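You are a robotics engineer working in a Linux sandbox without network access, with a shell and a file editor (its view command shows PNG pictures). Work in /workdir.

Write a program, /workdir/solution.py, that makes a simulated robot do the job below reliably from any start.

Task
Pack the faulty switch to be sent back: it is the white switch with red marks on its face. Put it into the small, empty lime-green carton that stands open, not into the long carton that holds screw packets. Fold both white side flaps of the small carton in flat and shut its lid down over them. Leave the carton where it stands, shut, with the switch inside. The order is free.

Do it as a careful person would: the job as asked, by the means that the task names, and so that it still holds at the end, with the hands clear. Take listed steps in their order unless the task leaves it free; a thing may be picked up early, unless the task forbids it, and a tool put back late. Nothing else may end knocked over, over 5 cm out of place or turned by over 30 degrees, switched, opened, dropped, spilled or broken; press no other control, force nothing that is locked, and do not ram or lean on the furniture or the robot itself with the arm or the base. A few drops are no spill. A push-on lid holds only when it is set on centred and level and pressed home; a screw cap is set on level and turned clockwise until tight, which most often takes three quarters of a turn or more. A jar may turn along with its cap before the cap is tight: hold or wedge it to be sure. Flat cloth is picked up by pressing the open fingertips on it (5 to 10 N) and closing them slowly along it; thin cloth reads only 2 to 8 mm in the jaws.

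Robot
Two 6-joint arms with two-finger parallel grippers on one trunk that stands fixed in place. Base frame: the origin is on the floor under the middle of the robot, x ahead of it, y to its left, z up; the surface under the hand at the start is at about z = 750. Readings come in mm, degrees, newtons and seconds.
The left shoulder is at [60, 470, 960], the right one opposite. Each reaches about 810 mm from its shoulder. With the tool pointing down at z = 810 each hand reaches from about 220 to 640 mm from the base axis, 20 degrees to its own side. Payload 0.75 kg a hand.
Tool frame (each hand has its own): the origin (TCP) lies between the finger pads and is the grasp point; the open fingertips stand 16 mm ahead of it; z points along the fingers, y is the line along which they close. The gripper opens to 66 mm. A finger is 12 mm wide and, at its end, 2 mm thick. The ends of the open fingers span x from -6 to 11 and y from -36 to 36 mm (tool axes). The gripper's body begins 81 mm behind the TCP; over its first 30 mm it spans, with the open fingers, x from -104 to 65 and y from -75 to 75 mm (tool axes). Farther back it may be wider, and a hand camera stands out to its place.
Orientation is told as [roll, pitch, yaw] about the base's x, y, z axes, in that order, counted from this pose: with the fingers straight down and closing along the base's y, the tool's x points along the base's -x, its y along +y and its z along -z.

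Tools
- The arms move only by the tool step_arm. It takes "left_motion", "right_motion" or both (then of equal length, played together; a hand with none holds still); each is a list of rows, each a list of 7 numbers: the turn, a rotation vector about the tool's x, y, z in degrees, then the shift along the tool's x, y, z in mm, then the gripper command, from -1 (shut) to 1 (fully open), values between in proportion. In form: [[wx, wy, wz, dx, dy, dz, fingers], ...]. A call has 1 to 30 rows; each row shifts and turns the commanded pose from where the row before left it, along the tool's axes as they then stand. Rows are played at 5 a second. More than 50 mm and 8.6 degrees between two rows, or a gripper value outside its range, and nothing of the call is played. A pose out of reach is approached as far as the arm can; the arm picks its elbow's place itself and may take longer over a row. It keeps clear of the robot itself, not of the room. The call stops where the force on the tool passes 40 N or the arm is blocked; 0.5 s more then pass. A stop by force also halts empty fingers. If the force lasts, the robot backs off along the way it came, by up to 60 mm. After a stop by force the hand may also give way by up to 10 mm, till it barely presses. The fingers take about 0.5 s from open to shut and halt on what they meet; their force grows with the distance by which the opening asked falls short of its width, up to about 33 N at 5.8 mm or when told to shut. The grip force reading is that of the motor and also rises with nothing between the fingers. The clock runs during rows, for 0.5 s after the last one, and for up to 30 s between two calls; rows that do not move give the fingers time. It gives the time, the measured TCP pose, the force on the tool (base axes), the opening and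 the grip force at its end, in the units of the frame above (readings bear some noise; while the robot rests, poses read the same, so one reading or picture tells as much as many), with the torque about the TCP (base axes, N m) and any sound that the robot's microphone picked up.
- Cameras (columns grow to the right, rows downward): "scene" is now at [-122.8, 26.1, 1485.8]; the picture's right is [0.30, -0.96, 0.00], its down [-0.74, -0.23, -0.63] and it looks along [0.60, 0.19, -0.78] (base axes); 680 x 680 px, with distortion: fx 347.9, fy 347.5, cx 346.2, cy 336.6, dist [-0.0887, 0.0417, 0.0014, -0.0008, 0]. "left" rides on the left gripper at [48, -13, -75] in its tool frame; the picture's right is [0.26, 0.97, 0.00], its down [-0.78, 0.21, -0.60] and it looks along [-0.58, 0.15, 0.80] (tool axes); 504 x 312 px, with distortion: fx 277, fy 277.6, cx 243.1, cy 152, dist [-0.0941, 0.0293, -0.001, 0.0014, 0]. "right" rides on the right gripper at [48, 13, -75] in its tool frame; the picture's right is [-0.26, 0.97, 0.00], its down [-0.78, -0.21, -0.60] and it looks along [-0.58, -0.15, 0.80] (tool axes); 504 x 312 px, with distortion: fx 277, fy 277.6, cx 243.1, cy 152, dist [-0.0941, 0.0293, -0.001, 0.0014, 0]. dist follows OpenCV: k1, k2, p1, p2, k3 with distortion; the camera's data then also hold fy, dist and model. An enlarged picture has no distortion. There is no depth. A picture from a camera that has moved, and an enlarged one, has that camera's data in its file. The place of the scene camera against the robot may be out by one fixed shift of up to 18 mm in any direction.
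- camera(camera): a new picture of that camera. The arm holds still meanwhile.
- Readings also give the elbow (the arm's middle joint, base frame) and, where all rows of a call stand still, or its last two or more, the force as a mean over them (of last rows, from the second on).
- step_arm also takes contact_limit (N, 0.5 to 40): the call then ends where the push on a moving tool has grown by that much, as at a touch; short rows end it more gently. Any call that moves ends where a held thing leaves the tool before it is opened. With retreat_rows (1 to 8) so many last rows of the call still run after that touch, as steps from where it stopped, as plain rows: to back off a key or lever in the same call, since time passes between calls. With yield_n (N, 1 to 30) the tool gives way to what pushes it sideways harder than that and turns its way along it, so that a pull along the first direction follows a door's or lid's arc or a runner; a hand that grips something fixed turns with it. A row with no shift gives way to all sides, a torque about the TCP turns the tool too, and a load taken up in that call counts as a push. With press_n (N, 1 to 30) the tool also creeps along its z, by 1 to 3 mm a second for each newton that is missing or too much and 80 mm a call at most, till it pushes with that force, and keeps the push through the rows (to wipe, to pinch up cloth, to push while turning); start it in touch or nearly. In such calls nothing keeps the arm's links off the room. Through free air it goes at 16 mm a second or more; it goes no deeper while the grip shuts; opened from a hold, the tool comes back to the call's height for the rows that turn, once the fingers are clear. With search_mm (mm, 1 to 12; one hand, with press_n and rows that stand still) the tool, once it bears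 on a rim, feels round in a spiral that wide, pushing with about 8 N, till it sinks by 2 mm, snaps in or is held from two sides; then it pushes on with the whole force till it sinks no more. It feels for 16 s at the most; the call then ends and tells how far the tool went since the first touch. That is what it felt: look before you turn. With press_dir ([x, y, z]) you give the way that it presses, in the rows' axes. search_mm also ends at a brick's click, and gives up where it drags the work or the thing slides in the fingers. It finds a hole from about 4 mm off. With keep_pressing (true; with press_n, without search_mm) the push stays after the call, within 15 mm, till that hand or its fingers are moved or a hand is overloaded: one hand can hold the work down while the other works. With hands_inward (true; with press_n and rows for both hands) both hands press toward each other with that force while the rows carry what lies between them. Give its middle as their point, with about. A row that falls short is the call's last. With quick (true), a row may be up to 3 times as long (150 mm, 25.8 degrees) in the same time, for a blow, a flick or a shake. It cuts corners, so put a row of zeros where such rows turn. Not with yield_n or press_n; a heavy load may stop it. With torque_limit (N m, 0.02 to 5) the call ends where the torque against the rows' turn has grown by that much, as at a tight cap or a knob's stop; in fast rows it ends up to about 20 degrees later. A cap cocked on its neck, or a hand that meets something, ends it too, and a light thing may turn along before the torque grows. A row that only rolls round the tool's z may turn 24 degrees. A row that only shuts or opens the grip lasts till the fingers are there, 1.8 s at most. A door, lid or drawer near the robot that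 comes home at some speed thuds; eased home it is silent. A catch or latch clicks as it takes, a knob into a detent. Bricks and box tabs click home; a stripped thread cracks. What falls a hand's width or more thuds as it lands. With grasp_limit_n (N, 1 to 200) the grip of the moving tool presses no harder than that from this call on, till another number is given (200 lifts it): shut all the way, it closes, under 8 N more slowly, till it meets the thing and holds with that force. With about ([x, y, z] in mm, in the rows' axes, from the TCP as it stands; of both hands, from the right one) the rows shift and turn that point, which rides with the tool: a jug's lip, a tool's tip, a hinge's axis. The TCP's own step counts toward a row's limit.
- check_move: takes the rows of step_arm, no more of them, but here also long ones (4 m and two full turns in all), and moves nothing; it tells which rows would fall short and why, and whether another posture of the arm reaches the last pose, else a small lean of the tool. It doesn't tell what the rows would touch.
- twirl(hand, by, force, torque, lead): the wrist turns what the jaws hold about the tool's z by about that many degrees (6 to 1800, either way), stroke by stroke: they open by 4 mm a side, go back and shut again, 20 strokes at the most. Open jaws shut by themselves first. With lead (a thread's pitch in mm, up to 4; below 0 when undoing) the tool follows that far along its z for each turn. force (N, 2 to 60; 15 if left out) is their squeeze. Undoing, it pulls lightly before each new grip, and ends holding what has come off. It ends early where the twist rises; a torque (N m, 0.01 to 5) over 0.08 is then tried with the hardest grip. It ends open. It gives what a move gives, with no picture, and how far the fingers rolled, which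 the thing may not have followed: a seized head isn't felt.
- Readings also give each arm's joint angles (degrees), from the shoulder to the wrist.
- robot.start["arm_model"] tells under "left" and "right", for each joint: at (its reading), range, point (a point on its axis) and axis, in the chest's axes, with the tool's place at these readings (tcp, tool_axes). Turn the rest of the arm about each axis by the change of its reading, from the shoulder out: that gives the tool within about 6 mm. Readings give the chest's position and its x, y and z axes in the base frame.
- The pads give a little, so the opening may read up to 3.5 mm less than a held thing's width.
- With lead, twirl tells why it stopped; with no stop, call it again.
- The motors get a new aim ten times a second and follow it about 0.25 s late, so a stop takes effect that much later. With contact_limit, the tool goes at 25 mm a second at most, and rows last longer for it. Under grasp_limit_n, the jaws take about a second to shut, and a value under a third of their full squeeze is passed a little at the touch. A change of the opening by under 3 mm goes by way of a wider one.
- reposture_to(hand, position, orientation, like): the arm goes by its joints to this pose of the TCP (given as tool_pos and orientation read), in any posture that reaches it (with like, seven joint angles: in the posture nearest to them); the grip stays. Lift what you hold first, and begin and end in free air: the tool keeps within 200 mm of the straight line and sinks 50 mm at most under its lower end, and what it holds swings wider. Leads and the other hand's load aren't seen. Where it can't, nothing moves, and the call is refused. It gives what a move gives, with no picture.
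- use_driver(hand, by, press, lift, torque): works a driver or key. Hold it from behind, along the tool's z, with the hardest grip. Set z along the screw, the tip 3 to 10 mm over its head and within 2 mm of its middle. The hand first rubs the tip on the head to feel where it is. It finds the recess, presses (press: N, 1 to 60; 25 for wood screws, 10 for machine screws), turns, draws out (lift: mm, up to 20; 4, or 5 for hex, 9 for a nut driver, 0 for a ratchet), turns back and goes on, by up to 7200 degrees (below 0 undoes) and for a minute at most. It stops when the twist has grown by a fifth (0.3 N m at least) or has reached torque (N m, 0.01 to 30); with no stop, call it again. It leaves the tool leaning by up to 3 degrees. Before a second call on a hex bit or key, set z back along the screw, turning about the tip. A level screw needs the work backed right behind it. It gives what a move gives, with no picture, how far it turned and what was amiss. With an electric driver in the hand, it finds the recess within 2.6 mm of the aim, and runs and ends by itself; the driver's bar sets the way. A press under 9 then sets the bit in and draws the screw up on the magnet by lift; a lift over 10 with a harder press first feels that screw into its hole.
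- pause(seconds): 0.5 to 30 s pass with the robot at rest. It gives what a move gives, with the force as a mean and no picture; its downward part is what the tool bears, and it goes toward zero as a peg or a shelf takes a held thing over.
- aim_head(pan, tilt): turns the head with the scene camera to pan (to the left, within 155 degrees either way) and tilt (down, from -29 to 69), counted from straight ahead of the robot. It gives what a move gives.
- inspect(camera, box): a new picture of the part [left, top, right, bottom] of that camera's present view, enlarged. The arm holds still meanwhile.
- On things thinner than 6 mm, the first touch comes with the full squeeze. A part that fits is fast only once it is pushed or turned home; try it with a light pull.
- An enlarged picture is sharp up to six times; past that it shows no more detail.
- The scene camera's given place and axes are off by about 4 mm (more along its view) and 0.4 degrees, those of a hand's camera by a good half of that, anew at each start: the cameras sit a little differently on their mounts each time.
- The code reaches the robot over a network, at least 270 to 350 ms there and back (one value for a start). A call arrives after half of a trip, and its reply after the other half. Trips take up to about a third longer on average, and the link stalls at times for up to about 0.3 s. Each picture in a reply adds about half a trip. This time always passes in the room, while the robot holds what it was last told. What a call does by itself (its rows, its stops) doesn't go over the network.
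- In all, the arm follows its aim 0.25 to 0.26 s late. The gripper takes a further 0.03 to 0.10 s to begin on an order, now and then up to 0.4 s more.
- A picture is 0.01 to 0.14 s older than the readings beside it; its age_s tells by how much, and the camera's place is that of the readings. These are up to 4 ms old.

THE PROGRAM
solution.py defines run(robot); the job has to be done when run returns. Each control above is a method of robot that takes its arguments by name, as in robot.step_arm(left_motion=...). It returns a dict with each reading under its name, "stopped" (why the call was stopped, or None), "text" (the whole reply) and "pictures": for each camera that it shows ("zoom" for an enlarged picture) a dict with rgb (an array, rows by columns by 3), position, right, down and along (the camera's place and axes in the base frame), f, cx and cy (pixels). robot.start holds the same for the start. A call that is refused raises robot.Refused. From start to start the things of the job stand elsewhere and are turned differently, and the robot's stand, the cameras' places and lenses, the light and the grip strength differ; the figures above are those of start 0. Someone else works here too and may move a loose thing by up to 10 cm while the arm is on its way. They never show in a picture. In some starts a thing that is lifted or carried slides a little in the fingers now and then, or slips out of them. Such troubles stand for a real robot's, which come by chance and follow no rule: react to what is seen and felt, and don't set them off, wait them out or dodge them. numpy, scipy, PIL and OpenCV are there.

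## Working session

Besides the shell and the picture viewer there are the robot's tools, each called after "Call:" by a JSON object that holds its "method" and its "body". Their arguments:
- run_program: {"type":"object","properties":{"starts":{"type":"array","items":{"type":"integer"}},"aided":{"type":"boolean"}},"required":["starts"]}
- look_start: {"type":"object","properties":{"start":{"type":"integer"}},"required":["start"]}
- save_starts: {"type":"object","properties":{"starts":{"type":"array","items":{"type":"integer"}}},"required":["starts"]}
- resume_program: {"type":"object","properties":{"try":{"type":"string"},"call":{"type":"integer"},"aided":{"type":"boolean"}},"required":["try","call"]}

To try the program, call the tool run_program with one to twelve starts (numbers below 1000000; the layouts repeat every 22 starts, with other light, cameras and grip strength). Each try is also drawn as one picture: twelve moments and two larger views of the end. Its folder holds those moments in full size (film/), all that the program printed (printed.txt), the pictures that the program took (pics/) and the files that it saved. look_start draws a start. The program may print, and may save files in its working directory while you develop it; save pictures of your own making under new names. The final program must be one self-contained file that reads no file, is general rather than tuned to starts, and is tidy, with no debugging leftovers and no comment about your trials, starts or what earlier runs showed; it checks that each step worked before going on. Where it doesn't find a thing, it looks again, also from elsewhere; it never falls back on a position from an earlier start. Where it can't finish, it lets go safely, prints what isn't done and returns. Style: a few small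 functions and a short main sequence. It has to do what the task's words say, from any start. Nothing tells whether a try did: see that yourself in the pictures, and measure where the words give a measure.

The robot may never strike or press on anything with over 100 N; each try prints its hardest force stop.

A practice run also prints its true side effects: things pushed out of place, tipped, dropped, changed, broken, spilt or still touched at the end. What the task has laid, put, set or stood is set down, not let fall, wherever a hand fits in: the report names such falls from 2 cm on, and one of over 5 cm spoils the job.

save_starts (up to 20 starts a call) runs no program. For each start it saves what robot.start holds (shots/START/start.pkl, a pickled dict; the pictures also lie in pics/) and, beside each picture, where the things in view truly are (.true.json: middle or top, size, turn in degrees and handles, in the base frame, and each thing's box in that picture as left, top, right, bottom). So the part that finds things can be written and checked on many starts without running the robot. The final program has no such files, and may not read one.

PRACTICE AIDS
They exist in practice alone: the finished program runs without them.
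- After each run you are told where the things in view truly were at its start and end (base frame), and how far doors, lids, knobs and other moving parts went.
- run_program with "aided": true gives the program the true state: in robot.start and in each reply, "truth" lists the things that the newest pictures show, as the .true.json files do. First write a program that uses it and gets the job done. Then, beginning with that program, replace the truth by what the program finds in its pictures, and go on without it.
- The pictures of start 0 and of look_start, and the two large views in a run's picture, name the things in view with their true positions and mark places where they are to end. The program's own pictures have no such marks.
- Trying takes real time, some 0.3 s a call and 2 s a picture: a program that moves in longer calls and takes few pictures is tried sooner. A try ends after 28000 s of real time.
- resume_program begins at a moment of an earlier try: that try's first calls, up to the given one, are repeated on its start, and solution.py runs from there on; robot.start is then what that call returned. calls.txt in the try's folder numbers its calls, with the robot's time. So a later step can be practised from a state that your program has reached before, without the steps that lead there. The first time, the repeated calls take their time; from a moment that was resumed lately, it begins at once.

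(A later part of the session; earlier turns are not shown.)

```bash
cd /workdir && cat src/d_plan.py
```

```text
# ---------------------------------------------------------------- choosing poses

GRASP_OPENING, RELEASE_OPENING = 46.0, 38.0
RELAY_COST, CLEAR_OF_EDGE_X = 50.0, 305.0
FLANK, TAPER = 11.0, 0.18


@dataclass(frozen=True)
class Route:
    """The poses in which an arm takes the switch and lets it go."""
    cost: float = np.inf
    arm: Arm = None
    grasp: np.ndarray = None
    release: np.ndarray = None


@cache
def swept_boxes(opening):
    """Corners of boxes round the way that hand and switch come down, in tool axes from the tips."""
    half = opening / 2
    parts = [(-11, 11, half + 11, 0), (-20, 17, half + 19, -26), (-28, 28, half + 27, -46),
             (-25, 25, 76, -91), (20, 66, 26, -86), (-113, -20, 24, -114), (-37, 37, 33, -114)]
    parts += [(rear + 20, front + 20, width, end - 55) for rear, front, width, end in parts] + [(-36, 36, 14, 5)]
    boxes = np.array([[(rear, -width, -500), (front, width, end)] for rear, front, width, end in parts])
    return boxes[:, 0], boxes[:, 1]


def clearance(arm, pose, opening, surface):
    """How near hand and forearm come to these points on their way down to this pose."""
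    points = ((surface - pose[:3]) @ hand_axes(pose))[:, None]
    hand = np.linalg.norm(points - np.clip(points, *swept_boxes(opening)), axis=2).min()
    forearm = np.linalg.norm(surface[:, None] - arm.forearm(pose), axis=2).min() - FOREARM_RADIUS
    return min(hand, forearm)


def workable(arm, options, opening, carton):
    """Those (cost, pose) options that are in reach and keep off carton and plate, the close ones at a price."""
    surface, kept = np.vstack([carton.surface(), arm.plate()]), []
    for cost, pose in options:
        roll = abs(pose[5] - arm.azimuth(pose))
        if roll < 155 and arm.reaches(pose) and (room := clearance(arm, pose, opening, surface)) > 8:
            kept.append((cost + 0.04 * roll + 2 * max(0, 26 - room), pose))
    return kept


def grasps(arm, switch, carton):
    """Ways to put the fingers either side of the switch: leaning along or across it, or off its middle."""
    options = []
    for flip, along, across, offset in product((0, 180), range(-35, 36, 5), range(-12, 13, 4), (-12, 0, 12)):
        yaw = arm.yaw_near(switch.foot, switch.yaw + flip)
        lean = along * heading(yaw) + across * heading(yaw + 90)
        pose = np.r_[switch.foot + offset * heading(yaw) + (SWITCH_HEIGHT - 3) * UP, lean[:2], yaw]
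        cost = 0.6 * abs(along) + 2 * abs(across) + abs(offset) + 30 * arm.misses
        options.append((cost, drawn_back(pose, 7 - SWITCH_HEIGHT)))
    return workable(arm, options, GRASP_OPENING, carton)


def releases(arm, places, carton):
    """Ways to bring the fingertips down on these (cost, foot, yaw) places."""
    options = []
    for cost, foot, yaw in places:
        leans = [size * heading(arm.azimuth(foot) + way) for size in (10, 20, 30) for way in range(0, 360, 45)]
        options += [(cost + 0.2 * np.linalg.norm(lean), np.r_[foot + 3 * UP, lean[:2], arm.yaw_near(foot, yaw + flip)])
                    for lean in leans + [np.zeros(3)] for flip in (0, 180)]
    return workable(arm, options, RELEASE_OPENING, carton)


def lean_in_hand(pose):
    return pose[3:5] @ heading(pose[5])[:2], pose[3:5] @ heading(pose[5] + 90)[:2]


def cheapest(arm, taking, leaving):
    """The best pair of grasp and release; the switch should come down nearly level."""
    best = Route()
    if leaving:
        along, across = np.array([lean_in_hand(pose) for _, pose in leaving]).T
        costs = np.array([cost for cost, _ in leaving]) + np.where(abs(across) < 21, 0.6 * abs(across), np.inf)
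        for cost, grasp in taking:
            pitch = abs(along - lean_in_hand(grasp)[0])
            totals = cost + costs + np.where(pitch < 25, 0.8 * pitch, np.inf)
            i = totals.argmin()
            if totals[i] < best.cost:
                best = Route(totals[i], arm, grasp, moved(leaving[i][1], (0.4 * pitch[i] + 0.2 * abs(across[i])) * UP))
    return best


def places_in(carton):
    return [(0.05 * abs(x), carton.world([x, y, 2]), bearing(carton.axes[:, 0]) + yaw)
            for x, y, yaw in product(range(-50, 51, 25), (-20, 0, 15), range(0, 180, 18))]


def bare_spots(arms, view, carton):
    """Bare spots of the table that both arms reach, back from its near edge."""
    spots, surface = [], carton.surface()
    nearest_x = min(carton.panels()[0, :, 0].min() + 45, CLEAR_OF_EDGE_X)
    for x, y in product(np.arange(nearest_x, 460, 25), range(-225, 226, 25)):
        foot = np.array([x, y, TABLE])
        patch = view.mapped(view.rgb, level_grid(foot - 45, foot + 45, TABLE)).reshape(-1, 3)
        far = max(arm.distance(foot) for arm in arms)
        room = np.linalg.norm((surface - foot)[:, :2], axis=1).min()
        if far < 700 and room > 55 and not carton.contains(foot) and np.ptp(patch, axis=0).max() < 60:
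            spots.append((max(0, far - 560) + max(0, 130 - room), foot))
    return [foot for _, foot in sorted(spots, key=lambda spot: spot[0])[:8]]


def choose_route(arms, switch, carton, view):
    """The best way into the carton: with one hand, or else by a spot where the other takes over."""
    taking = {arm: grasps(arm, switch, carton) for arm in arms}
    leaving = {arm: releases(arm, places_in(carton), carton) for arm in arms}
    routes = [cheapest(arm, taking[arm], leaving[arm]) for arm in arms]
    for first, second in (arms, arms[::-1]):
        if min(route.cost for route in routes) > RELAY_COST and taking[first] and leaving[second]:
            places = []
            for foot, yaw in product(bare_spots(arms, view, carton), range(0, 180, 15)):
                onward = cheapest(second, grasps(second, Switch(foot, yaw), carton), leaving[second])
                places += [(RELAY_COST + onward.cost, foot, yaw)] if onward.arm else []
            routes.append(cheapest(first, taking[first], releases(first, places, carton)))
    note("routes", *[(round(r.cost, 1), r.arm.side, r.grasp.round(), r.release.round()) for r in routes if r.arm])
    return min(routes, key=lambda route: route.cost)


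def fold_path(arm, carton, part, slant):
    """Poses of the shut fingers, slanting that much along the hinge, that sweep a panel flat.

    They slide so that friction keeps the light carton in place: their flank up the panel's edge
    while it leans out, then their tips down its face.
    """
    hinge = HINGES[part]
    outward = carton.axes @ hinge.side
    yaw = arm.yaw_near(carton.origin, bearing(outward))
    flat_side_leads = abs(yaw - arm.azimuth(carton.origin)) < 125
    yaw = yaw if flat_side_leads else arm.yaw_near(carton.origin, yaw + 180)
    lean = (slant * np.cross(UP, outward) - (12 if flat_side_leads else 20) * outward)[:2]
    middle, start = np.array([0, 0 if part == LID else 5, 0]), max(carton.angles[part], 112)

    def depth_at(angle):
        return 16 + hinge.length * np.interp(angle, (60, 96, (96 + start) / 2, start), (0.12, 0, 0.07, 0.2))

    def flank_on_edge(angle, depth, gap=0):
        point = hinge.point(angle, hinge.length) + (FLANK + TAPER * depth + gap) * hinge.side
        return arm.over_plate(arm.stretched(np.r_[carton.world(middle + point), lean, yaw], (0, 0, depth)))

    def tips_on_face(angle):
        point = hinge.point(angle, hinge.length - depth_at(angle), angle / 9)
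        return arm.stretched(np.r_[carton.world(middle + point), lean * angle / 90, yaw])

    return ([flank_on_edge(start, depth_at(start) + 0.1 * hinge.length, 16)]
            + [flank_on_edge(angle, depth_at(angle)) for angle in np.linspace(start, 96, 5)]
            + [tips_on_face(angle) for angle in range(80, -1, -10)])


def choose_fold(arms, carton, part):
    """The arm and path with which the fingers lean best under the panel, and least otherwise."""
    outward, ways = carton.axes @ HINGES[part].side, []
    for arm, slant in product(arms, range(-20, 21, 10) if part == LID else [0]):
        path = fold_path(arm, carton, part, slant)
        if all(map(arm.reaches, path)):
            cost = max(path[1][3:5] @ outward[:2], -12) + 0.2 * abs(slant) + np.linalg.norm(path[-1][3:5])
            ways.append((cost + 0.02 * arm.distance(carton.origin), arm, path))
    if not ways:
        raise Trouble(f"{HINGES[part].name} is out of reach")
    return min(ways, key=lambda way: way[0])[1:]
```

```bash
cd /workdir && cat src/e_job.py
```

```text
# ---------------------------------------------------------------- the job

def survey(head, arm, point):
    """Look down at a point of the table from high up with the hand camera."""
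    arm.opening = FULL_OPENING
    outward = heading(arm.azimuth(point))
    tip = np.r_[point[:2], SAFE_Z] - max(70, arm.distance(point) - 560) * outward
    arm.travel(np.r_[tip, 0, 0, bearing(outward)])
    return head.spot_switch(arm.look(), point, 220)


def take_turn(arms, arm):
    """Get the other arm out of this one's way."""
    for other in arms:
        if other is not arm:
            other.park()
    return arm


def nearest(arms, *points):
    return take_turn(arms, min(arms, key=lambda arm: max(arm.distance(point) for point in points)))


def find_switch(head, arms):
    """Look with the scene camera; with the hand cameras too after a miss, and where the carton hides the table."""
    switch, middle = head.find_switch(), head.carton.origin
    if switch and not any(arm.misses for arm in arms):
        return switch
    for point in [middle + 190 * heading(angle) for angle in (-45, 0, -90, 45, 90)] + [middle]:
        switch = switch or survey(head, nearest(arms, point), point)
    if not switch:
        raise Trouble("the switch with the red marks was not found")
    return survey(head, nearest(arms, switch.foot), switch.foot) or switch


def line_up(head, arm, switch, grasp):
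    """Hover closer and closer over the switch; gives the grasp as the hand camera corrects it.

    Where the close view has failed twice, the look from higher up just before has to do.
    """
    arm.travel(arm.hovering(grasp, 85), within=4)
    for look in range(4):
        seen = head.spot_switch(arm.look(), switch.foot, 90, sized=True)
        if not seen and arm.misses > 2:
            break
        change = seen and np.r_[seen.foot - switch.foot, 0, 0, wrap(seen.yaw - switch.yaw, 180)]
        if not seen or np.linalg.norm(change) > 30:
            raise Trouble("the switch is no longer where it was")
        switch, grasp = seen, grasp + change
        if look and np.linalg.norm(change) < 4:
            break
        arm.move(arm.hovering(grasp, 45), step=20, within=3)
    return grasp


def pick_up(head, arm, switch, grasp):
    """Grip the switch as low as the table allows."""
    arm.misses += 1
    arm.opening = GRASP_OPENING
    arm.grasp = line_up(head, arm, switch, grasp)
    arm.move(drawn_back(arm.grasp, 15), step=10, within=3)
    arm.press(arm.grasp)
    with suppress(Trouble):
        arm.grip(0)
    if not arm.holds:
        arm.grip(GRASP_OPENING)
        raise Trouble("the fingers missed the switch")
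    arm.misses = 0
    head.before_lifting = head.before_lifting or head.wide


def set_down(arm, pose):
    """Lower the held switch until it stands and let go."""
    arm.travel(drawn_back(pose, 90), within=3)
    if not arm.holds:
        raise Trouble("the switch has slipped out of the fingers")
    arm.move(drawn_back(pose, 15), step=12, within=5)
    if not arm.press(pose):
        raise Trouble("the switch met nothing to stand on")
    arm.grip(RELEASE_OPENING)
    arm.move(drawn_back(pose, 15), arm.hovering(pose, 95), step=12)
    arm.grip(FULL_OPENING)


def carry(head, arm, release):
    """Take the held switch to its place, minding that the carton stays, and see where it then lies."""
    for _ in range(3):
        try:
            arm.travel(drawn_back(release, SAFE_Z - release[2]))
            if head.carton_stays():
                set_down(arm, release)
                return head.spot_switch(arm.look(), release, 110)
        except Trouble:
            if not arm.holds:
                raise
        release = cheapest(arm, [(0, arm.grasp)], releases(arm, places_in(head.carton), head.carton)).release
        if release is None:
            break
    raise Trouble("the switch could not be carried to the carton")


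def calibrate(head, arm):
    """Bring the arm's readings into line with the scene camera, by the carton that both see."""
    arm.sight(head.carton)
    arm.park()
    arm.sighted = head.carton_stays()
    if not arm.sighted:
        raise Trouble("the carton has been moved")


def pack_switch(head, arms):
    if any(arm.holds for arm in arms):
        raise Trouble("the switch could not be put back on the table")
    head.find_carton()
    for arm in arms:
        if not arm.sighted:
            calibrate(head, arm)
    switch = None
    for _ in range(4):
        switch = switch or find_switch(head, arms)
        if head.carton.contains(switch.foot):
            return
        route = choose_route(arms, switch, head.carton, head.wide)
        if route.arm:
            arm = take_turn(arms, route.arm)
            pick_up(head, arm, switch, route.grasp)
            switch = carry(head, arm, route.release)
            arm.park()
            head.find_carton()
        else:
            flap_in_the_way = int(head.carton.local(switch.foot)[0] > 0)
            fold(head, arms, flap_in_the_way)
    raise Trouble("the switch is still not in the carton")


def fold(head, arms, part):
    """Sweep a flap or the lid flat with the fingertips, and see that it stays so."""
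    carton, hinge = head.find_carton(part), HINGES[part]
    if carton.is_flat(part):
        return
    arm, (*path, flat) = choose_fold(arms, carton, part)
    take_turn(arms, arm)
    arm.opening = 0
    arm.travel(drawn_back(path[0], 65), within=3)
    if not head.carton_stays():
        raise Trouble("the carton has been moved")
    arm.move(path[0], step=12)
    arm.move(*path[1:], step=8, rows=5)
    arm.move(moved(flat, 10 * UP), step=6, touching=True)
    if not arm.press(flat):
        raise Trouble(f"the fingers missed {hinge.name}")
    head.carton = carton.opened(part, 0)
    arm.park()
    if not head.find_carton(part).is_flat(part):
        raise Trouble(f"{hinge.name} does not lie flat")


def clear_hands(arms):
    """Put the switch back if a hand still holds it, and park both hands."""
    for arm, _ in product(arms, range(2)):
        with suppress(Trouble):
            if arm.holds:
                set_down(arm, arm.grasp)
            arm.park()


def persist(step, tries, head, arms, *details):
    """Do a step, beginning it afresh when it goes wrong; tells whether it got done."""
    for _ in range(tries):
        try:
            step(head, arms, *details)
            return True
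        except Trouble as trouble:
            print(f"Setback: {trouble}")
            note("trouble", trouble)
        finally:
            clear_hands(arms)
    return False


def run(robot):
    arms = [Arm(robot, side) for side in ("right", "left")]
    clear_hands(arms)
    head = Head(robot)
    if not persist(pack_switch, 6, head, arms):
        print("Not done: the switch is not in the carton, and the carton is not shut.")
        return
    for part, hinge in enumerate(HINGES):
        if not persist(fold, 3, head, arms, part):
            print(f"Not done: {hinge.name} is not folded flat, and the carton is not shut.")
            return
    print("Done: the switch is in the carton, with the flaps folded in and the lid shut.")
```

```bash
cd /workdir && cat src/b_see.py; cat src/z_debug.py; cat build.sh final.sh lg.sh; cat exp/grip.py; ls runs
```

```text
# ---------------------------------------------------------------- seeing

TIGHT, LOOSE = 0.15, 5.0


class View:
    """An undistorted picture and its camera."""

    def __init__(self, picture):
        self.lens = np.array([[picture["f"], 0, picture["cx"]],
                              [0, picture.get("fy", picture["f"]), picture["cy"]], [0, 0, 1]])
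        rgb = cv2.undistort(np.asarray(picture["rgb"]), self.lens, np.array(picture.get("dist", [0.0] * 5)))
        self.rgb = cv2.GaussianBlur(rgb.astype(np.float32), (0, 0), 0.7)
        self.position = np.array(picture["position"], float)
        self.axes = np.array([picture["right"], picture["down"], picture["along"]], float).T
        self.hidden = np.zeros(rgb.shape[:2], np.uint8)
        self.pale = self.rgb.min(2)
        self.lime = self.rgb[..., 1] - self.rgb[..., [0, 2]].max(2)

    def project(self, points):
        seen = (points - self.position) @ self.axes @ self.lens.T
        return seen[..., :2] / np.maximum(seen[..., 2:], 1.0)

    def rays(self, pixels):
        return np.c_[pixels, np.ones(len(pixels))] @ np.linalg.inv(self.lens).T @ self.axes.T

    def shows(self, pixels):
        return sample(1 - self.hidden, pixels, order=0, mode="constant") > 0

    @cached_property
    def colours(self):
        """How much each pixel looks like white card and like lime print, from 0 to 1."""
        top = self.rgb.max(2) + 8
        bright = np.clip((self.pale / np.percentile(self.pale, 99) - 0.3) / 0.25, 0, 1)
        plain = np.clip((self.pale / top - 0.62) / 0.12, 0, 1)
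        return np.dstack([bright * plain, np.clip((self.lime / top - 0.1) / 0.12, 0, 1)])

    def depth(self, points):
        return (points - self.position) @ self.axes[:, 2]

    def mapped(self, image, grid):
        """What an image of this view shows at a grid of points."""
        return cv2.remap(image, self.project(grid).astype(np.float32), None, cv2.INTER_LINEAR)


def level_grid(low, high, height):
    """Points a millimetre apart between two corners, the columns along x and the rows along y."""
    x, y = np.meshgrid(np.arange(low[0], high[0], 1.0), np.arange(low[1], high[1], 1.0))
    return np.dstack([x, y, np.full_like(x, height)])


def sample(image, pixels, order=1, mode="nearest"):
    return ndimage.map_coordinates(image, [pixels[..., 1], pixels[..., 0]], order=order, mode=mode)


def trace(view, panels, pixels):
    """Colour and depth of the carton's nearest panel at these pixels."""
    rays = view.rays(pixels)
    corners = panels - view.position
    rims = np.cross(corners, np.roll(corners, -1, 1))
    colour, depth = np.full(len(rays), OTHER), np.full(len(rays), np.inf)
    for corner, rim, outer in zip(corners[:, 0], rims, OUTER_COLOURS):
        normal = rim.sum(0)
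        facing = normal @ corner
        distance = facing / (rays @ normal + 1e-9)
        hit = (rays @ rim.T * facing > 0).all(1) & (distance < depth)
        colour[hit], depth[hit] = outer if facing < 0 else WHITE, distance[hit]
    return colour, depth


def match_carton(view, guesses, span, cell):
    """Slide each guess's outline over the picture by up to span pixels; the best come first."""
    colours = view.colours - np.float32([0.35, 0])
    colours[view.hidden > 0] = 0
    small = cv2.resize(colours, None, fx=1 / cell, fy=1 / cell, interpolation=cv2.INTER_AREA)
    slide, margin = int(span / cell), 80
    small = np.pad(small, ((margin, margin), (margin, margin), (0, 0)))
    found = []
    for guess in guesses:
        panels = guess.panels()
        cells = view.project(panels).reshape(-1, 2) / cell
        left, top = np.maximum(cells.min(0) - 3, slide - margin).astype(int)
        right, bottom = np.minimum(cells.max(0) + 4, np.array(small.shape[1::-1]) - margin - slide).astype(int)
        if right <= left or bottom <= top:
            continue
        grid = np.dstack(np.meshgrid(np.arange(left, right), np.arange(top, bottom)))
        colour = trace(view, panels, (grid.reshape(-1, 2) + 0.5) * cell - 0.5)[0].reshape(grid.shape[:2])
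        white, green = colour == WHITE, colour == GREEN
        around = cv2.dilate(white.astype(np.uint8), np.ones((5, 5))) > 0
        pattern = np.dstack([white * 1.0 - (around & ~white), green * 1.5 - white])
        window = small[top + margin - slide:bottom + margin + slide, left + margin - slide:right + margin + slide]
        scores = cv2.matchTemplate(window, pattern.astype(np.float32), cv2.TM_CCORR)
        _, score, _, best = cv2.minMaxLoc(scores / np.sqrt((pattern ** 2).sum()))
        middle = guess.origin + 65 * UP
        ray = view.rays([view.project(middle) + (np.array(best) - slide) * cell])[0]
        origin = view.position + ray * (middle[2] - view.position[2]) / ray[2] - 65 * UP
        found.append((score, replace(guess, origin=origin)))
    return [carton for _, carton in sorted(found, key=lambda item: -item[0])]


def edge_on(view, panel):
    normal, sight = np.cross(panel[1] - panel[0], panel[3] - panel[0]), panel[0] - view.position
    return abs(normal @ sight) < 0.12 * np.linalg.norm(normal) * np.linalg.norm(sight)


def edge_points(panels, spots):
    panel, corner, share = spots
    return panels[panel, corner] * (1 - share[:, None]) + panels[panel, (corner + 1) % 4] * share[:, None]


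def find_edges(view, carton, reach):
    """Spots on the carton's visible outlines, their normals, and the edges found along these.

    Also tells which edges are strong, and which have to show because the colour changes there.
    """
    panels = carton.panels()
    telling = [i for i in range(1, len(panels)) if not (i in FLAP_PANELS and edge_on(view, panels[i]))]
    spots = [g.ravel() for g in np.meshgrid(telling, np.arange(4), np.linspace(0.06, 0.94, 12))]
    points = edge_points(panels, spots)
    pixels = view.project(points)
    along = view.project(edge_points(panels, spots[:2] + [spots[2] + 0.05])) - pixels
    length = np.linalg.norm(along, axis=1) + 1e-9
    normal = along[:, ::-1] * [-1, 1] / length[:, None]
    (before, near), (after, far) = (trace(view, panels, pixels + step * normal) for step in (-2, 2))
    in_front = trace(view, panels, pixels)[1] > view.depth(points) - 1
    white = (before == WHITE) | (after == WHITE)
    gap = np.maximum(near, far) > np.minimum(near, far) + 15
    wide = np.equal([trace(view, panels, pixels + step * normal)[0] for step in (-5, 5)], [before, after]).all(0)
    keep = (((before != after) | (white & gap)) & in_front & wide & view.shows(pixels)
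            & (length > 0.3 * np.median(length)))
    colour = np.where(white, WHITE, GREEN)
    rising = (1 * (after == colour) - (before == colour))[keep, None]
    pixels, normal = pixels[keep], normal[keep]
    steps = np.arange(-reach - 1, reach + 1.1, 0.5)
    line = pixels[:, None] + steps[:, None] * normal[:, None]
    profile = np.where(white[keep, None], sample(view.pale, line), sample(view.lime, line))
    rise = (profile[:, 4:] - profile[:, :-4]) * view.shows(line[:, 2:-2])
    contrast = np.where(rising, rising * rise, abs(rise))
    best = (contrast * np.exp(-0.5 * (steps[2:-2] / reach) ** 2)).argmax(1)
    rows = np.arange(len(best))
    return [s[keep] for s in spots], normal, line[rows, best + 2], contrast[rows, best] > 8, rising[:, 0] != 0


def miscoloured(view, carton):
    """How many spots of a grid over the carton show lime where it is white, or white where it is lime."""
    panels = carton.panels()
    corners = view.project(panels).reshape(-1, 2)
    pixels = np.dstack(np.meshgrid(*np.linspace(corners.min(0), corners.max(0), 30).T)).reshape(-1, 2)
    colour = trace(view, panels, pixels)[0] * view.shows(pixels)
    white, green = (sample(view.colours[..., layer], pixels) for layer in range(2))
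    return green[colour == WHITE].sum() + white[colour == GREEN].sum()


def fit_carton(view, guess, reaches, slack):
    """Fit the carton's outlines to the picture; gives the support for the fit, and the carton.

    slack tells how far height, tilt and hinge angles may differ from the guess. Support is the
    count of outline spots seen in place, less a price for each one missing and for wrong colours.
    """
    height, tilt, *angles = slack
    spread = np.array([300, 300, height, tilt, tilt, 100, *angles])

    def varied(change):
        return Carton(guess.origin + change[:3], rotation(change[3:6]) @ guess.axes,
                      tuple(guess.angles + change[6:]))

    def misfit(change):
        return ((view.project(edge_points(varied(change).panels(), spots)) - found) * normal).sum(1) * strong

    def cost(change):
        miss = misfit(change)
        return np.r_[miss / (1 + (miss / (0.7 + reach / 5)) ** 2) ** 0.4, change / spread]

    change = np.zeros(9)
    for reach in reaches:
        spots, normal, found, strong, due = find_edges(view, varied(change), reach)
        if strong.sum() < 20:
            return -np.inf, guess
        change = least_squares(cost, change, max_nfev=8).x
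    in_place = np.clip(np.where(strong, 2 - abs(misfit(change)), -2), -0.5 - due, 1).sum()
    return in_place - miscoloured(view, varied(change)), varied(change)


def best_fit(view, guesses, reaches, slack):
    """The best supported fit, or None; panels stand as in the first guess unless that is clearly wrong."""
    fits = []
    for guess in guesses:
        turned = np.not_equal(guess.angles, guesses[0].angles)
        support, carton = fit_carton(view, guess, reaches, (*slack[:2], *np.where(turned, LOOSE, slack[2])))
        fits.append((support - 15 * turned.any(), carton))
    support, carton = max(fits, key=lambda fit: fit[0], default=(0, None))
    note("fit", view, support, carton, [f[0] for f in fits])
    return carton if support > 40 else None


def locate_carton(view, shapes, slack):
    """The carton close to where these guesses have it, in a picture that shows it large."""
    guesses = list(shapes)
    for shape in shapes:
        guesses += match_carton(view, [shape.turned(yaw) for yaw in range(-12, 13, 4)], 60, 4)[:2]
    return best_fit(view, guesses, (14, 9, 5, 3), slack)


SWITCH_HEIGHT = 17.0
MARK = 22.6 + 7.5j
MARKS = np.array([MARK, MARK.conjugate(), -MARK, -MARK.conjugate()])
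FACE = np.array([complex(x, y) for x, y in product(np.linspace(-27, 27, 28), np.linspace(-11, 11, 12))])


@dataclass(frozen=True)
class Switch:
    """The middle of its underside and the direction of its length."""
    foot: np.ndarray
    yaw: float


def at(image, places):
    """Values of a map at places written as complex numbers."""
    return sample(image, np.stack([places.real, places.imag], -1))


def above_median(rows):
    return np.maximum(rows - np.median(rows, axis=1, keepdims=True), 1e-9)


def standardised(values):
    values = values - values.mean(-1, keepdims=True)
    return values / (np.linalg.norm(values, axis=-1, keepdims=True) + 1e-9)


def find_marked_plate(view, low, high, sized=False):
    """The white plate with a red cross in each corner, if it lies face up between these corners.

    With sized, its height comes from how large it looks instead of from the table's.
    """
    rgb = view.mapped(view.rgb, level_grid(low, high, TABLE + SWITCH_HEIGHT)) / np.percentile(view.pale, 99.8)
    rgb = cv2.GaussianBlur(rgb, (0, 0), 1.8)
    red, pale = rgb[..., 0] - rgb[..., 1] - abs(rgb[..., 1] - rgb[..., 2]), rgb.min(2)
    peaks = (red == cv2.dilate(red, np.ones((9, 9)))) & (red - cv2.blur(red, (15, 15)) > 0.02) & (pale > 0.2)
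    spots = np.argwhere(peaks) @ [1j, 1]
    first, second = np.nonzero(np.triu(abs(abs(spots[:, None] - spots) / abs(2 * MARK) - 1) < 0.13))
    if not len(first):
        return None
    middles = np.tile((spots[first] + spots[second]) / 2, 2)
    turns = np.concatenate([(spots[first] - spots[second]) / (2 * mark) for mark in MARKS[:2]])
    faces = middles[:, None] + turns[:, None] * FACE
    pattern = np.exp(-0.5 * (abs(FACE[:, None] - MARKS) / 3) ** 2).sum(1)
    likeness = standardised(above_median(at(red, faces)) ** 0.7) @ standardised(pattern)
    likeness[np.percentile(at(pale, faces), 25, axis=1) < 0.3] = 0
    likeness[np.median(at(pale / (rgb.max(2) + 0.03), faces), axis=1) < 0.74] = 0
    best = likeness.argmax()
    if likeness[best] < 0.78:
        return None
    marks = middles[best] + turns[best] * MARKS
    patch = np.array([complex(*p) for p in product(range(-5, 6), repeat=2) if np.hypot(*p) < 5.5])
    for _ in range(3):
        weight = above_median(at(red, marks[:, None] + patch))
        marks = marks + weight @ patch / weight.sum(1)
    turn = np.vdot(MARKS, marks) / np.vdot(MARKS, MARKS)
    top = np.array([low[0] + marks.mean().real, low[1] + marks.mean().imag, TABLE + SWITCH_HEIGHT])
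    top = view.position + (top - view.position) / abs(turn) if sized else top
    return Switch(top - SWITCH_HEIGHT * UP, np.degrees(np.angle(turn)))


def find_fallen_switch(view, low, high, carton, earlier):
    """The switch any way up: dark spots on the carton's floor, or a white block that the earlier view lacks."""
    grid = level_grid(low, high, TABLE + SWITCH_HEIGHT / 2)
    pixels, pale = view.project(grid), view.mapped(view.pale, grid)
    depth = trace(view, carton.panels(), pixels.reshape(-1, 2))[1].reshape(pale.shape)
    floor = carton.contains(grid) & (depth > view.depth(grid)) & view.shows(pixels)
    spots = ndimage.binary_erosion(floor, iterations=8) & (pale < 0.7 * ndimage.grey_closing(pale, 9))
    note("fallen", spots.sum())
    if spots.sum() > 70:
        return Switch(np.r_[grid[spots].mean(0)[:2], TABLE], 0)
    white, white_before = (seen.mapped(seen.colours, grid)[..., 0] > 0.3 for seen in (view, earlier))
    white &= np.isinf(depth) & (pale > 1.6 * ndimage.grey_opening(pale, 45))
    blobs = ndimage.label(ndimage.binary_opening(ndimage.binary_closing(white, iterations=4), iterations=4))[0]
    for number in set(blobs[pale > 0.75 * np.percentile(view.pale, 99.8)]) - {0}:
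        blob = blobs == number
        corners = cv2.boxPoints(cv2.minAreaRect(np.float32(grid[blob][:, :2])))
        sides = np.diff(corners[:3], axis=0)
        width, length = sorted(np.linalg.norm(sides, axis=1))
        note("blob", corners.mean(0), length, width, white_before[blob].mean(), blob.sum())
        if 45 < length < 72 and 17 < width < 42 and white_before[blob].mean() < 0.4:
            return Switch(np.r_[corners.mean(0), TABLE], bearing(max(sides, key=np.linalg.norm)))
    return None


CARTON_LOOKS = [(None, TIGHT), (0, TIGHT), (0, LOOSE), (20, LOOSE), (-20, LOOSE)]


class Head:
    """The scene camera and its latest sight of the carton."""

    def __init__(self, robot):
        self.robot = robot
        self.error = np.zeros(3)
        self.carton = None
        self.wide = self.before_lifting = None

    def corrected(self, picture):
        view = View(picture)
        view.position -= self.error
        return view

    def look(self, pan):
        self.robot.aim_head(pan=pan, tilt=55)
        self.wide = self.corrected(self.robot.camera(camera="scene")["pictures"]["scene"])
        return self.wide

    def zoom(self, point, half):
        size = np.array(self.wide.hidden.shape[::-1])
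        middle = np.clip(self.wide.project(point), half, size - half)
        box = [int(v) for v in (*(middle - half), *(middle + half))]
        return self.corrected(self.robot.inspect(camera="scene", box=box)["pictures"]["zoom"])

    def search_carton(self, shapes, pan, slack):
        """Look for a carton of one of these shapes all over the work area."""
        view, matches = self.look(pan), []
        for shape in shapes:
            guesses = [Carton(np.array([x, y, TABLE]), rotation(yaw * UP), shape.angles)
                       for x, y, yaw in product((280, 420), range(-420, 421, 120), range(0, 360, 10))]
            matches += match_carton(view, guesses, 36, 3)[:12]
        return best_fit(view, matches, (6, 4, 2), slack)

    def find_carton(self, part=None, looks=CARTON_LOOKS):
        """Find the carton where it last stood, or else anywhere; part is a panel that may have turned."""
        first = self.carton is None
        shapes = [Carton(np.zeros(3), np.eye(3)) if first else self.carton]
        if part is not None:
            shapes += [self.carton.opened(part, angle) for angle in (0, 25, 60, 100, 160)]
        for pan, give in looks:
            slack = (15 if first else 0.3, 0.1, give)
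            near = self.carton if pan is None else self.search_carton(shapes, pan, slack)
            if near:
                guesses = [replace(near, angles=shape.angles) for shape in shapes] + [near] * (give == LOOSE)
                seen = locate_carton(self.zoom(near.origin + 80 * UP, 90), guesses, slack)
                if seen:
                    return self.remember(seen)
        raise Trouble("the small carton was not found")

    def remember(self, seen):
        """Keep the carton as standing level on the table; its first sight corrects the camera's height."""
        error = (seen.origin[2] - TABLE) * UP
        if self.carton is None:
            self.error = error
            self.wide.position -= error
        angles = tuple(0 if seen.is_flat(part) else angle for part, angle in enumerate(seen.angles))
        self.carton = Carton(seen.origin - error, rotation(bearing(seen.axes[:, 0]) * UP), angles)
        return self.carton

    def carton_stays(self):
        """Look again whether the carton stands as it did, as far as the arms let it be seen."""
        before = self.carton
        with suppress(Trouble):
            self.find_carton(looks=CARTON_LOOKS[:2])
        return self.carton.apart(before) < 10

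    def spot_switch(self, view, near, radius, sized=False):
        """The switch near a point in any camera's view: by its marks or, once lifted, also as a fallen thing."""
        switch = find_marked_plate(view, near - radius, near + radius, sized)
        if not switch and self.before_lifting:
            switch = find_fallen_switch(view, near - radius, near + radius, self.carton, self.before_lifting)
        note("spot", switch)
        return switch

    def find_switch(self):
        """Go over the work area in enlarged pictures, beginning beside the carton."""
        for y in sorted(range(-450, 451, 300), key=lambda y: abs(y + 150 - self.carton.origin[1])):
            point = np.array([385, y, TABLE])
            switch = self.spot_switch(self.zoom(point, 100), point, 215)
            if switch:
                return self.spot_switch(self.zoom(switch.foot, 70), switch.foot, 90) or switch
        return None




np.set_printoptions(precision=1, suppress=True, linewidth=250)
_LOG = open("log.txt", "w")
_N = [0]


def _truth(r):
    if "truth" not in r:
        return ""
    g = {x["name"]: x for x in r["truth"]}
    c, s = g.get("small lime carton", {}), g.get("red-crossed returned switch", {})
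    return (f'T {c.get("centre")} {c.get("yaw")} {c.get("tilt")} '
            f'{[g.get("small lime carton " + n, {}).get("now") for n in ("left flap", "right flap", "lid")]}'
            f' sw {s.get("centre")} {s.get("yaw")} {s.get("tilt")}').replace(".0", "").replace(",", "")


def note(kind, *a):
    import inspect
    if kind in ("play", "grip"):
        arm, pose = a
        r = arm.reading
        names = [f.function for f in inspect.stack()[2:7] if f.function not in ("move", "run", "_run", "<module>", "main")]
        out = [arm.side[0], r["time"], "<".join(names[:2]), arm.pose().round().astype(int), "err", (arm.pose() - pose)[:3] if pose is not None else "",
               "Fz", r[arm.side + "_ft_force"][2], "gap", arm.gap, r["stopped"] or "", r.get("heard", ""), _truth(r)]
    elif kind == "fit":
        view, support, seen, all_ = a
        out = [support, np.round(all_), None]
        if seen is not None:
            im = np.ascontiguousarray(view.rgb.astype(np.uint8))
            im[view.hidden > 0, 2] = 90
            for q in view.project(seen.panels()):
                cv2.polylines(im, [np.round(q).astype(np.int32)], True, (255, 0, 0), 1)
            _N[0] += 1
            cv2.imwrite(f"fit{_N[0]:02d}.png", im[..., ::-1])
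            out = [_N[0], support, seen.origin, round(bearing(seen.axes[:, 0]), 1), np.array(seen.angles), np.round(all_)]
    elif kind == "spot":
        out = [a[0].foot, round(a[0].yaw, 1)] if a[0] else [None]
    else:
        out = a
    print(kind, *out, file=_LOG, flush=True)
#!/bin/bash
cd /workdir; cat src/[a-e]_*.py src/z_debug.py $@ > solution.py; python3 -m py_compile solution.py
#!/bin/bash
# the tidy single file, without notes
cd /workdir; cat src/[a-e]_*.py | grep -v '^ *note(' | cat -s > /tmp/f.py
python3 - <<'PY'
import re
s=''.join(open(f'/workdir/src/{n}.py').read().strip('\n')+'\n\n\n' for n in ('a_base','b_see','c_arm','d_plan','e_job'))
s=re.sub(r'(?m)^ *note\(.*\n','',s).rstrip('\n')+'\n'
assert 'note(' not in s
open('/workdir/solution.py','w').write(s)
PY
python3 -m py_compile solution.py; wc -l solution.py; awk 'length>120{print FILENAME": "FNR": "length}' solution.py
#!/bin/bash
# short view of logs
for d in "$@"; do echo "== $d"; grep -v "^play\|^grip" $d/log.txt | sed 's/\[[-0-9. inf]*\]$//' | cut -c1-170; grep "stopped" $d/log.txt | cut -c1-260; grep "^play" $d/log.txt | tail -1 | cut -c1-200; done


def run(robot):
    arm = Arm(robot, "left") if "arm_model" in robot.start else None
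    def tell(r, tag):
        g = {x["name"]: x for x in r.get("truth", [])}.get("red-crossed returned switch", {})
        print(tag, r.get("left_tool_pos"), r.get("left_orientation"), r.get("left_finger_gap"), r.get("left_finger_force"), r.get("left_ft_force"), r.get("stopped"), g.get("centre"), g.get("yaw"), g.get("tilt"))
    def shot(tag):
        tell(robot.camera(camera="left"), tag)
        robot.inspect(camera="left", box=[170, 150, 330, 310])
    tell(robot.start, "start")
    shot("before")
    tell(robot.step_arm(left_motion=[[0, 0, 0, 0, 0, 0, -1]] * 4), "grip")
    shot("gripped")
    for i in range(3):
        tell(robot.step_arm(left_motion=[[0, 0, 0, 0, 0, -20, -1]] * 3), "up")
        shot("up")
003_start0
003_start1
003_start3
004_start1
005_start1
006_start17
006_start7
007_start14
008_start7
009_start1
009_start14
009_start6
010_start21
010_start6
010_start8
010_start9
011_start6
012_start28
012_start30
012_start31
012_start35
013_start36
013_start38
013_start40
013_start42
013_start44
013_start46
013_start48
013_start53
014_start45
014_start46
014_start48
015_start34
015_start41
015_start45
015_start46
016_start34
016_start41
016_start45
016_start46
017_start34
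017_start39
017_start45
017_start46
018_start68
018_start71
018_start76
018_start77
018_start81
018_start83
019_start0
019_start28
019_start3
019_start36
019_start7
019_start8
020_start28
020_start41
020_start7
021_start3
021_start9
022_start88
022_start89
022_start90
022_start91
022_start92
022_start93
022_start94
022_start95
023_start100
023_start101
023_start102
023_start96
023_start97
023_start98
023_start99
024_start103
024_start104
024_start105
024_start106
024_start107
024_start108
024_start109
025_start113
025_start117
025_start118
025_start128
026_start120
026_start123
026_start124
026_start126
026_start140
026_start150
027_start164333
027_start227250
027_start360169
027_start369381
027_start42905
027_start518014
027_start672436
027_start75867
027_start765296
027_start899184
027_start936791
027_start941185
028_start148122
028_start20014
028_start220007
028_start313576
028_start356618
028_start360594
028_start440006
028_start537147
028_start550087
028_start677399
028_start785078
028_start828599
029_start148122
```

```bash
cd /workdir && ls runs/025_start128 runs/028_start148122 | head -60; cat runs/025_start128/printed.txt; cat runs/028_start148122/printed.txt; cat t16.py t22.py t25.py t15.py t18.py; cat exp/drop.py
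```

```text
runs/025_start128:
calls.txt
film
film.png
fit01.png
fit02.png
fit03.png
fit04.png
fit05.png
fit06.png
fit07.png
fit08.png
fit09.png
fit10.png
fit11.png
fit12.png
fit13.png
fit14.png
fit15.png
fit16.png
fit17.png
fit18.png
fit19.png
fit20.png
fit21.png
fit22.png
fit23.png
fit24.png
log.txt
pics
printed.txt
solution.py

runs/028_start148122:
calls.txt
film
film.png
pics
printed.txt
solution.py
Setback: the left arm was stopped in row 5 (left hand): the held thing left the tool; the commanded pose is now the measured one
Done: the switch is in the carton, with the flaps folded in and the lid shut.
Setback: the left arm was stopped in row 10 (left hand): the held thing left the tool; the commanded pose is now the measured one
Setback: the switch is still not in the carton
Setback: the switch is still not in the carton
Setback: the switch is still not in the carton
Setback: the switch is still not in the carton
Setback: the switch is still not in the carton
Not done: the switch is not in the carton, and the carton is not shut.
import os,pickle,sys,time
os.environ['OMP_NUM_THREADS']=os.environ['OPENBLAS_NUM_THREADS']='1'
from multiprocessing import Pool
src=''.join(open(f'src/{n}.py').read() for n in ('a_base','b_see','c_arm','d_plan','e_job'))
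for a in sys.argv[2:]:
    k,v=a.split('=>'); assert k in src,k; src=src.replace(k,v)
exec(src)
np.set_printoptions(precision=0,suppress=True,linewidth=200)
def note(*a): pass
class R: start=pickle.load(open('shots/0/start.pkl','rb'))
class V:
    rgb=None
    def mapped(s,i,g): return np.zeros(g.shape)
def layout(seed):
    r=np.random.default_rng(seed)
    while True:
        c=Carton(np.array([r.uniform(280,445),r.uniform(-200,260),TABLE]),rotation(r.uniform(0,360)*UP))
        s=Switch(np.array([r.uniform(250,485),c.origin[1]-r.uniform(125,430),TABLE]),r.uniform(-180,180))
        room=np.linalg.norm((c.surface()-s.foot)[:,:2],axis=1).min()
        if s.foot[1]>-490 and np.linalg.norm(s.foot-c.origin)>165 and room>30: return c,s
def one(seed):
    c,s=layout(seed)
    arms=[Arm(R,x) for x in ('right','left')]
    G=[grasps(a,s,c) for a in arms]; L=[releases(a,places_in(c),c) for a in arms]
    B=bare_spots(arms,V(),c)
    return seed,c.origin[:2],round(bearing(c.axes[:,0])),s.foot[:2],round(s.yaw),'grasps',[len(g) for g in G],'rel',[len(g) for g in L],'direct',[round(cheapest(a,g,l).cost,1) for a,g,l in zip(arms,G,L)],'spots',[tuple(b[:2].round()) for b in B[:2]],len(B)
if __name__=='__main__':
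  with Pool() as P:
    for x in P.imap(one,eval(sys.argv[1])): print(*x,flush=True)
import sys,glob,json
seeds=eval(sys.argv[1]); sys.argv[1]='[]'
from t16 import *
def real(s):
    T=[]
    for f in glob.glob(f'shots/{s}/pics/*.true.json'):
        d=json.load(open(f)); T+= d if isinstance(d,list) else d.get('things',[])
    g={x['name']:x for x in T}; c=g['small lime carton']; w=g['red-crossed returned switch']
    return Carton(np.array([*c['centre'][:2],TABLE]),rotation(c['yaw']*UP)),Switch(np.array([*w['centre'][:2],TABLE]),w['yaw'])
PL=np.array(list(product(np.arange(100,181,10.),np.arange(-620,621,10.),[840.])))
def room(pose,op,n=7):
    pts=((PL-pose[:3])@hand_axes(pose))[:,None]; lo,hi=swept_boxes(op)
    d=np.linalg.norm(pts-np.clip(pts,lo[:n],hi[:n]),axis=2); return round(d.min()),int(d.min(0).argmin())
def one(seed):
    c,s=real(int(seed)) if isinstance(seed,str) else layout(seed); arms=[Arm(R,x) for x in ('right','left')]
    out=[]
    for p in range(3):
        a,path=choose_fold(arms,c,p); r=[room(q,0) for q in path]
        if min(r)[0]<30: out.append((p,a.side,path[0],r[:3]))
    return repr(seed),c.origin[:2],round(bearing(c.axes[:,0])),*out
if __name__=='__main__':
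  with Pool() as P:
    for x in P.imap(one,seeds):
        if len(x)>3: print(*x,flush=True)
import sys
SEEDS=eval(sys.argv[1]); sys.argv[1]='[]'
from t22 import *
def one(seed):
    c,s=real(int(seed)) if isinstance(seed,str) else layout(seed); arms=[Arm(R,x) for x in ('right','left')]; t=time.time()
    rt=choose_route(arms,s,c,V()); out=[]
    if rt.arm and not c.contains(rt.release[:3]):
        o=[a for a in arms if a is not rt.arm][0]; L=releases(o,places_in(c),c)
        for d in ((0,0),(7,0),(-7,0),(0,7),(0,-7)):
            on=cheapest(o,grasps(o,Switch(np.r_[rt.release[:2]+d,TABLE],rt.release[5]),c),L)
            out.append(on.arm and (round(on.cost),round(clearance(o,on.grasp,46,c.surface())),round(clearance(o,on.grasp,46,o.plate()))))
    return repr(seed),round(rt.cost,1),rt.arm and rt.arm.side,rt.release,out,round(time.time()-t)
with Pool() as P:
    for x in P.imap(one,SEEDS): print(*x,flush=True)
import os,pickle,sys
os.environ['OMP_NUM_THREADS']=os.environ['OPENBLAS_NUM_THREADS']='1'
from multiprocessing import Pool
exec(''.join(open(f'src/{n}.py').read() for n in ('a_base','b_see','c_arm','d_plan','e_job')))
np.set_printoptions(precision=0,suppress=True,linewidth=200)
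def note(*a): pass
class R: start=pickle.load(open('shots/0/start.pkl','rb'))
class V:
    rgb=None
    def mapped(s,i,g): return np.zeros(g.shape)
def one(seed):
    r=np.random.default_rng(seed)
    while True:
        c=Carton(np.array([r.uniform(280,445),r.uniform(-200,260),TABLE]),rotation(r.uniform(0,360)*UP))
        s=Switch(np.array([r.uniform(250,485),c.origin[1]-r.uniform(125,430),TABLE]),r.uniform(-180,180))
        room=np.linalg.norm((c.surface()-s.foot)[:,:2],axis=1).min()
        if s.foot[1]>-490 and np.linalg.norm(s.foot-c.origin)>165 and room>30: break
    arms=[Arm(R,x) for x in ('right','left')]
    rt=choose_route(arms,s,c,V()); flap=''
    if not rt.arm:
        p=int(c.local(s.foot)[0]>0); flap='flap first'
        rt=choose_route(arms,s,c.opened(p,0),V())
    F=[]
    for p in range(3):
        try:
            a,path=choose_fold(arms,c,p); F.append(path[1][3:5]@(c.axes@HINGES[p].side)[:2])
        except Trouble: F.append(np.nan)
    return seed,c.origin[:2],round(bearing(c.axes[:,0])),c.local(s.foot)[:2],round(s.yaw-bearing(c.axes[:,0])),round(room),round(rt.cost,1),flap,np.array(F)
with Pool() as P: RR=P.map(one,range(int(sys.argv[1])))
for x in RR:
    if x[6]>120 or x[7] or not (x[8]<12).all(): print(*x)
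print(len(RR),'no route',sum(x[6]==np.inf for x in RR),'no fold',sum(np.isnan(x[8]).any() for x in RR))
import sys,glob,json
seeds=eval(sys.argv[1]); sys.argv[1]='[]'
from t16 import *
def real(s):
    T=[]
    for f in glob.glob(f'shots/{s}/pics/*.true.json'):
        d=json.load(open(f)); T+= d if isinstance(d,list) else d.get('things',[])
    g={x['name']:x for x in T}; c=g['small lime carton']; w=g['red-crossed returned switch']
    return Carton(np.array([*c['centre'][:2],TABLE]),rotation(c['yaw']*UP)),Switch(np.array([*w['centre'][:2],TABLE]),w['yaw'])
def one(seed):
    c,s=real(int(seed)) if isinstance(seed,str) else layout(seed); arms=[Arm(R,x) for x in ('right','left')]; t=time.time()
    rt=choose_route(arms,s,c,V())
    return repr(seed),c.origin[:2],round(bearing(c.axes[:,0])),s.foot[:2],round(rt.cost,1),rt.arm and rt.arm.side,rt.grasp,rt.release,round(time.time()-t)
with Pool() as P:
    for x in P.imap(one,seeds): print(*x,flush=True)


_send = Arm.send
_S = {"rows": 0, "done": False}


def _dropping_send(self, rows):
    if self.holds and not _S["done"] and rows[0][6] == -1:
        at = _S.setdefault("at", [3, 9, 14, 19, 24][int(abs(self.robot.start["left_tool_pos"][0]) * 10) % 5])
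        k = at - _S["rows"]
        _S["rows"] += len(rows)
        if k < len(rows):
            k = max(min(k, len(rows) - 3), 0)
            for r in rows[k:k + 3]:
                r[6] = 0.0
            _S["done"] = True
            note("DROP", at)
    _send(self, rows)


Arm.send = _dropping_send


def run(robot):
    arms = [Arm(robot, side) for side in ("right", "left")]
    clear_hands(arms)
    head = Head(robot)
    print(persist(pack_switch, 2, head, arms))
```

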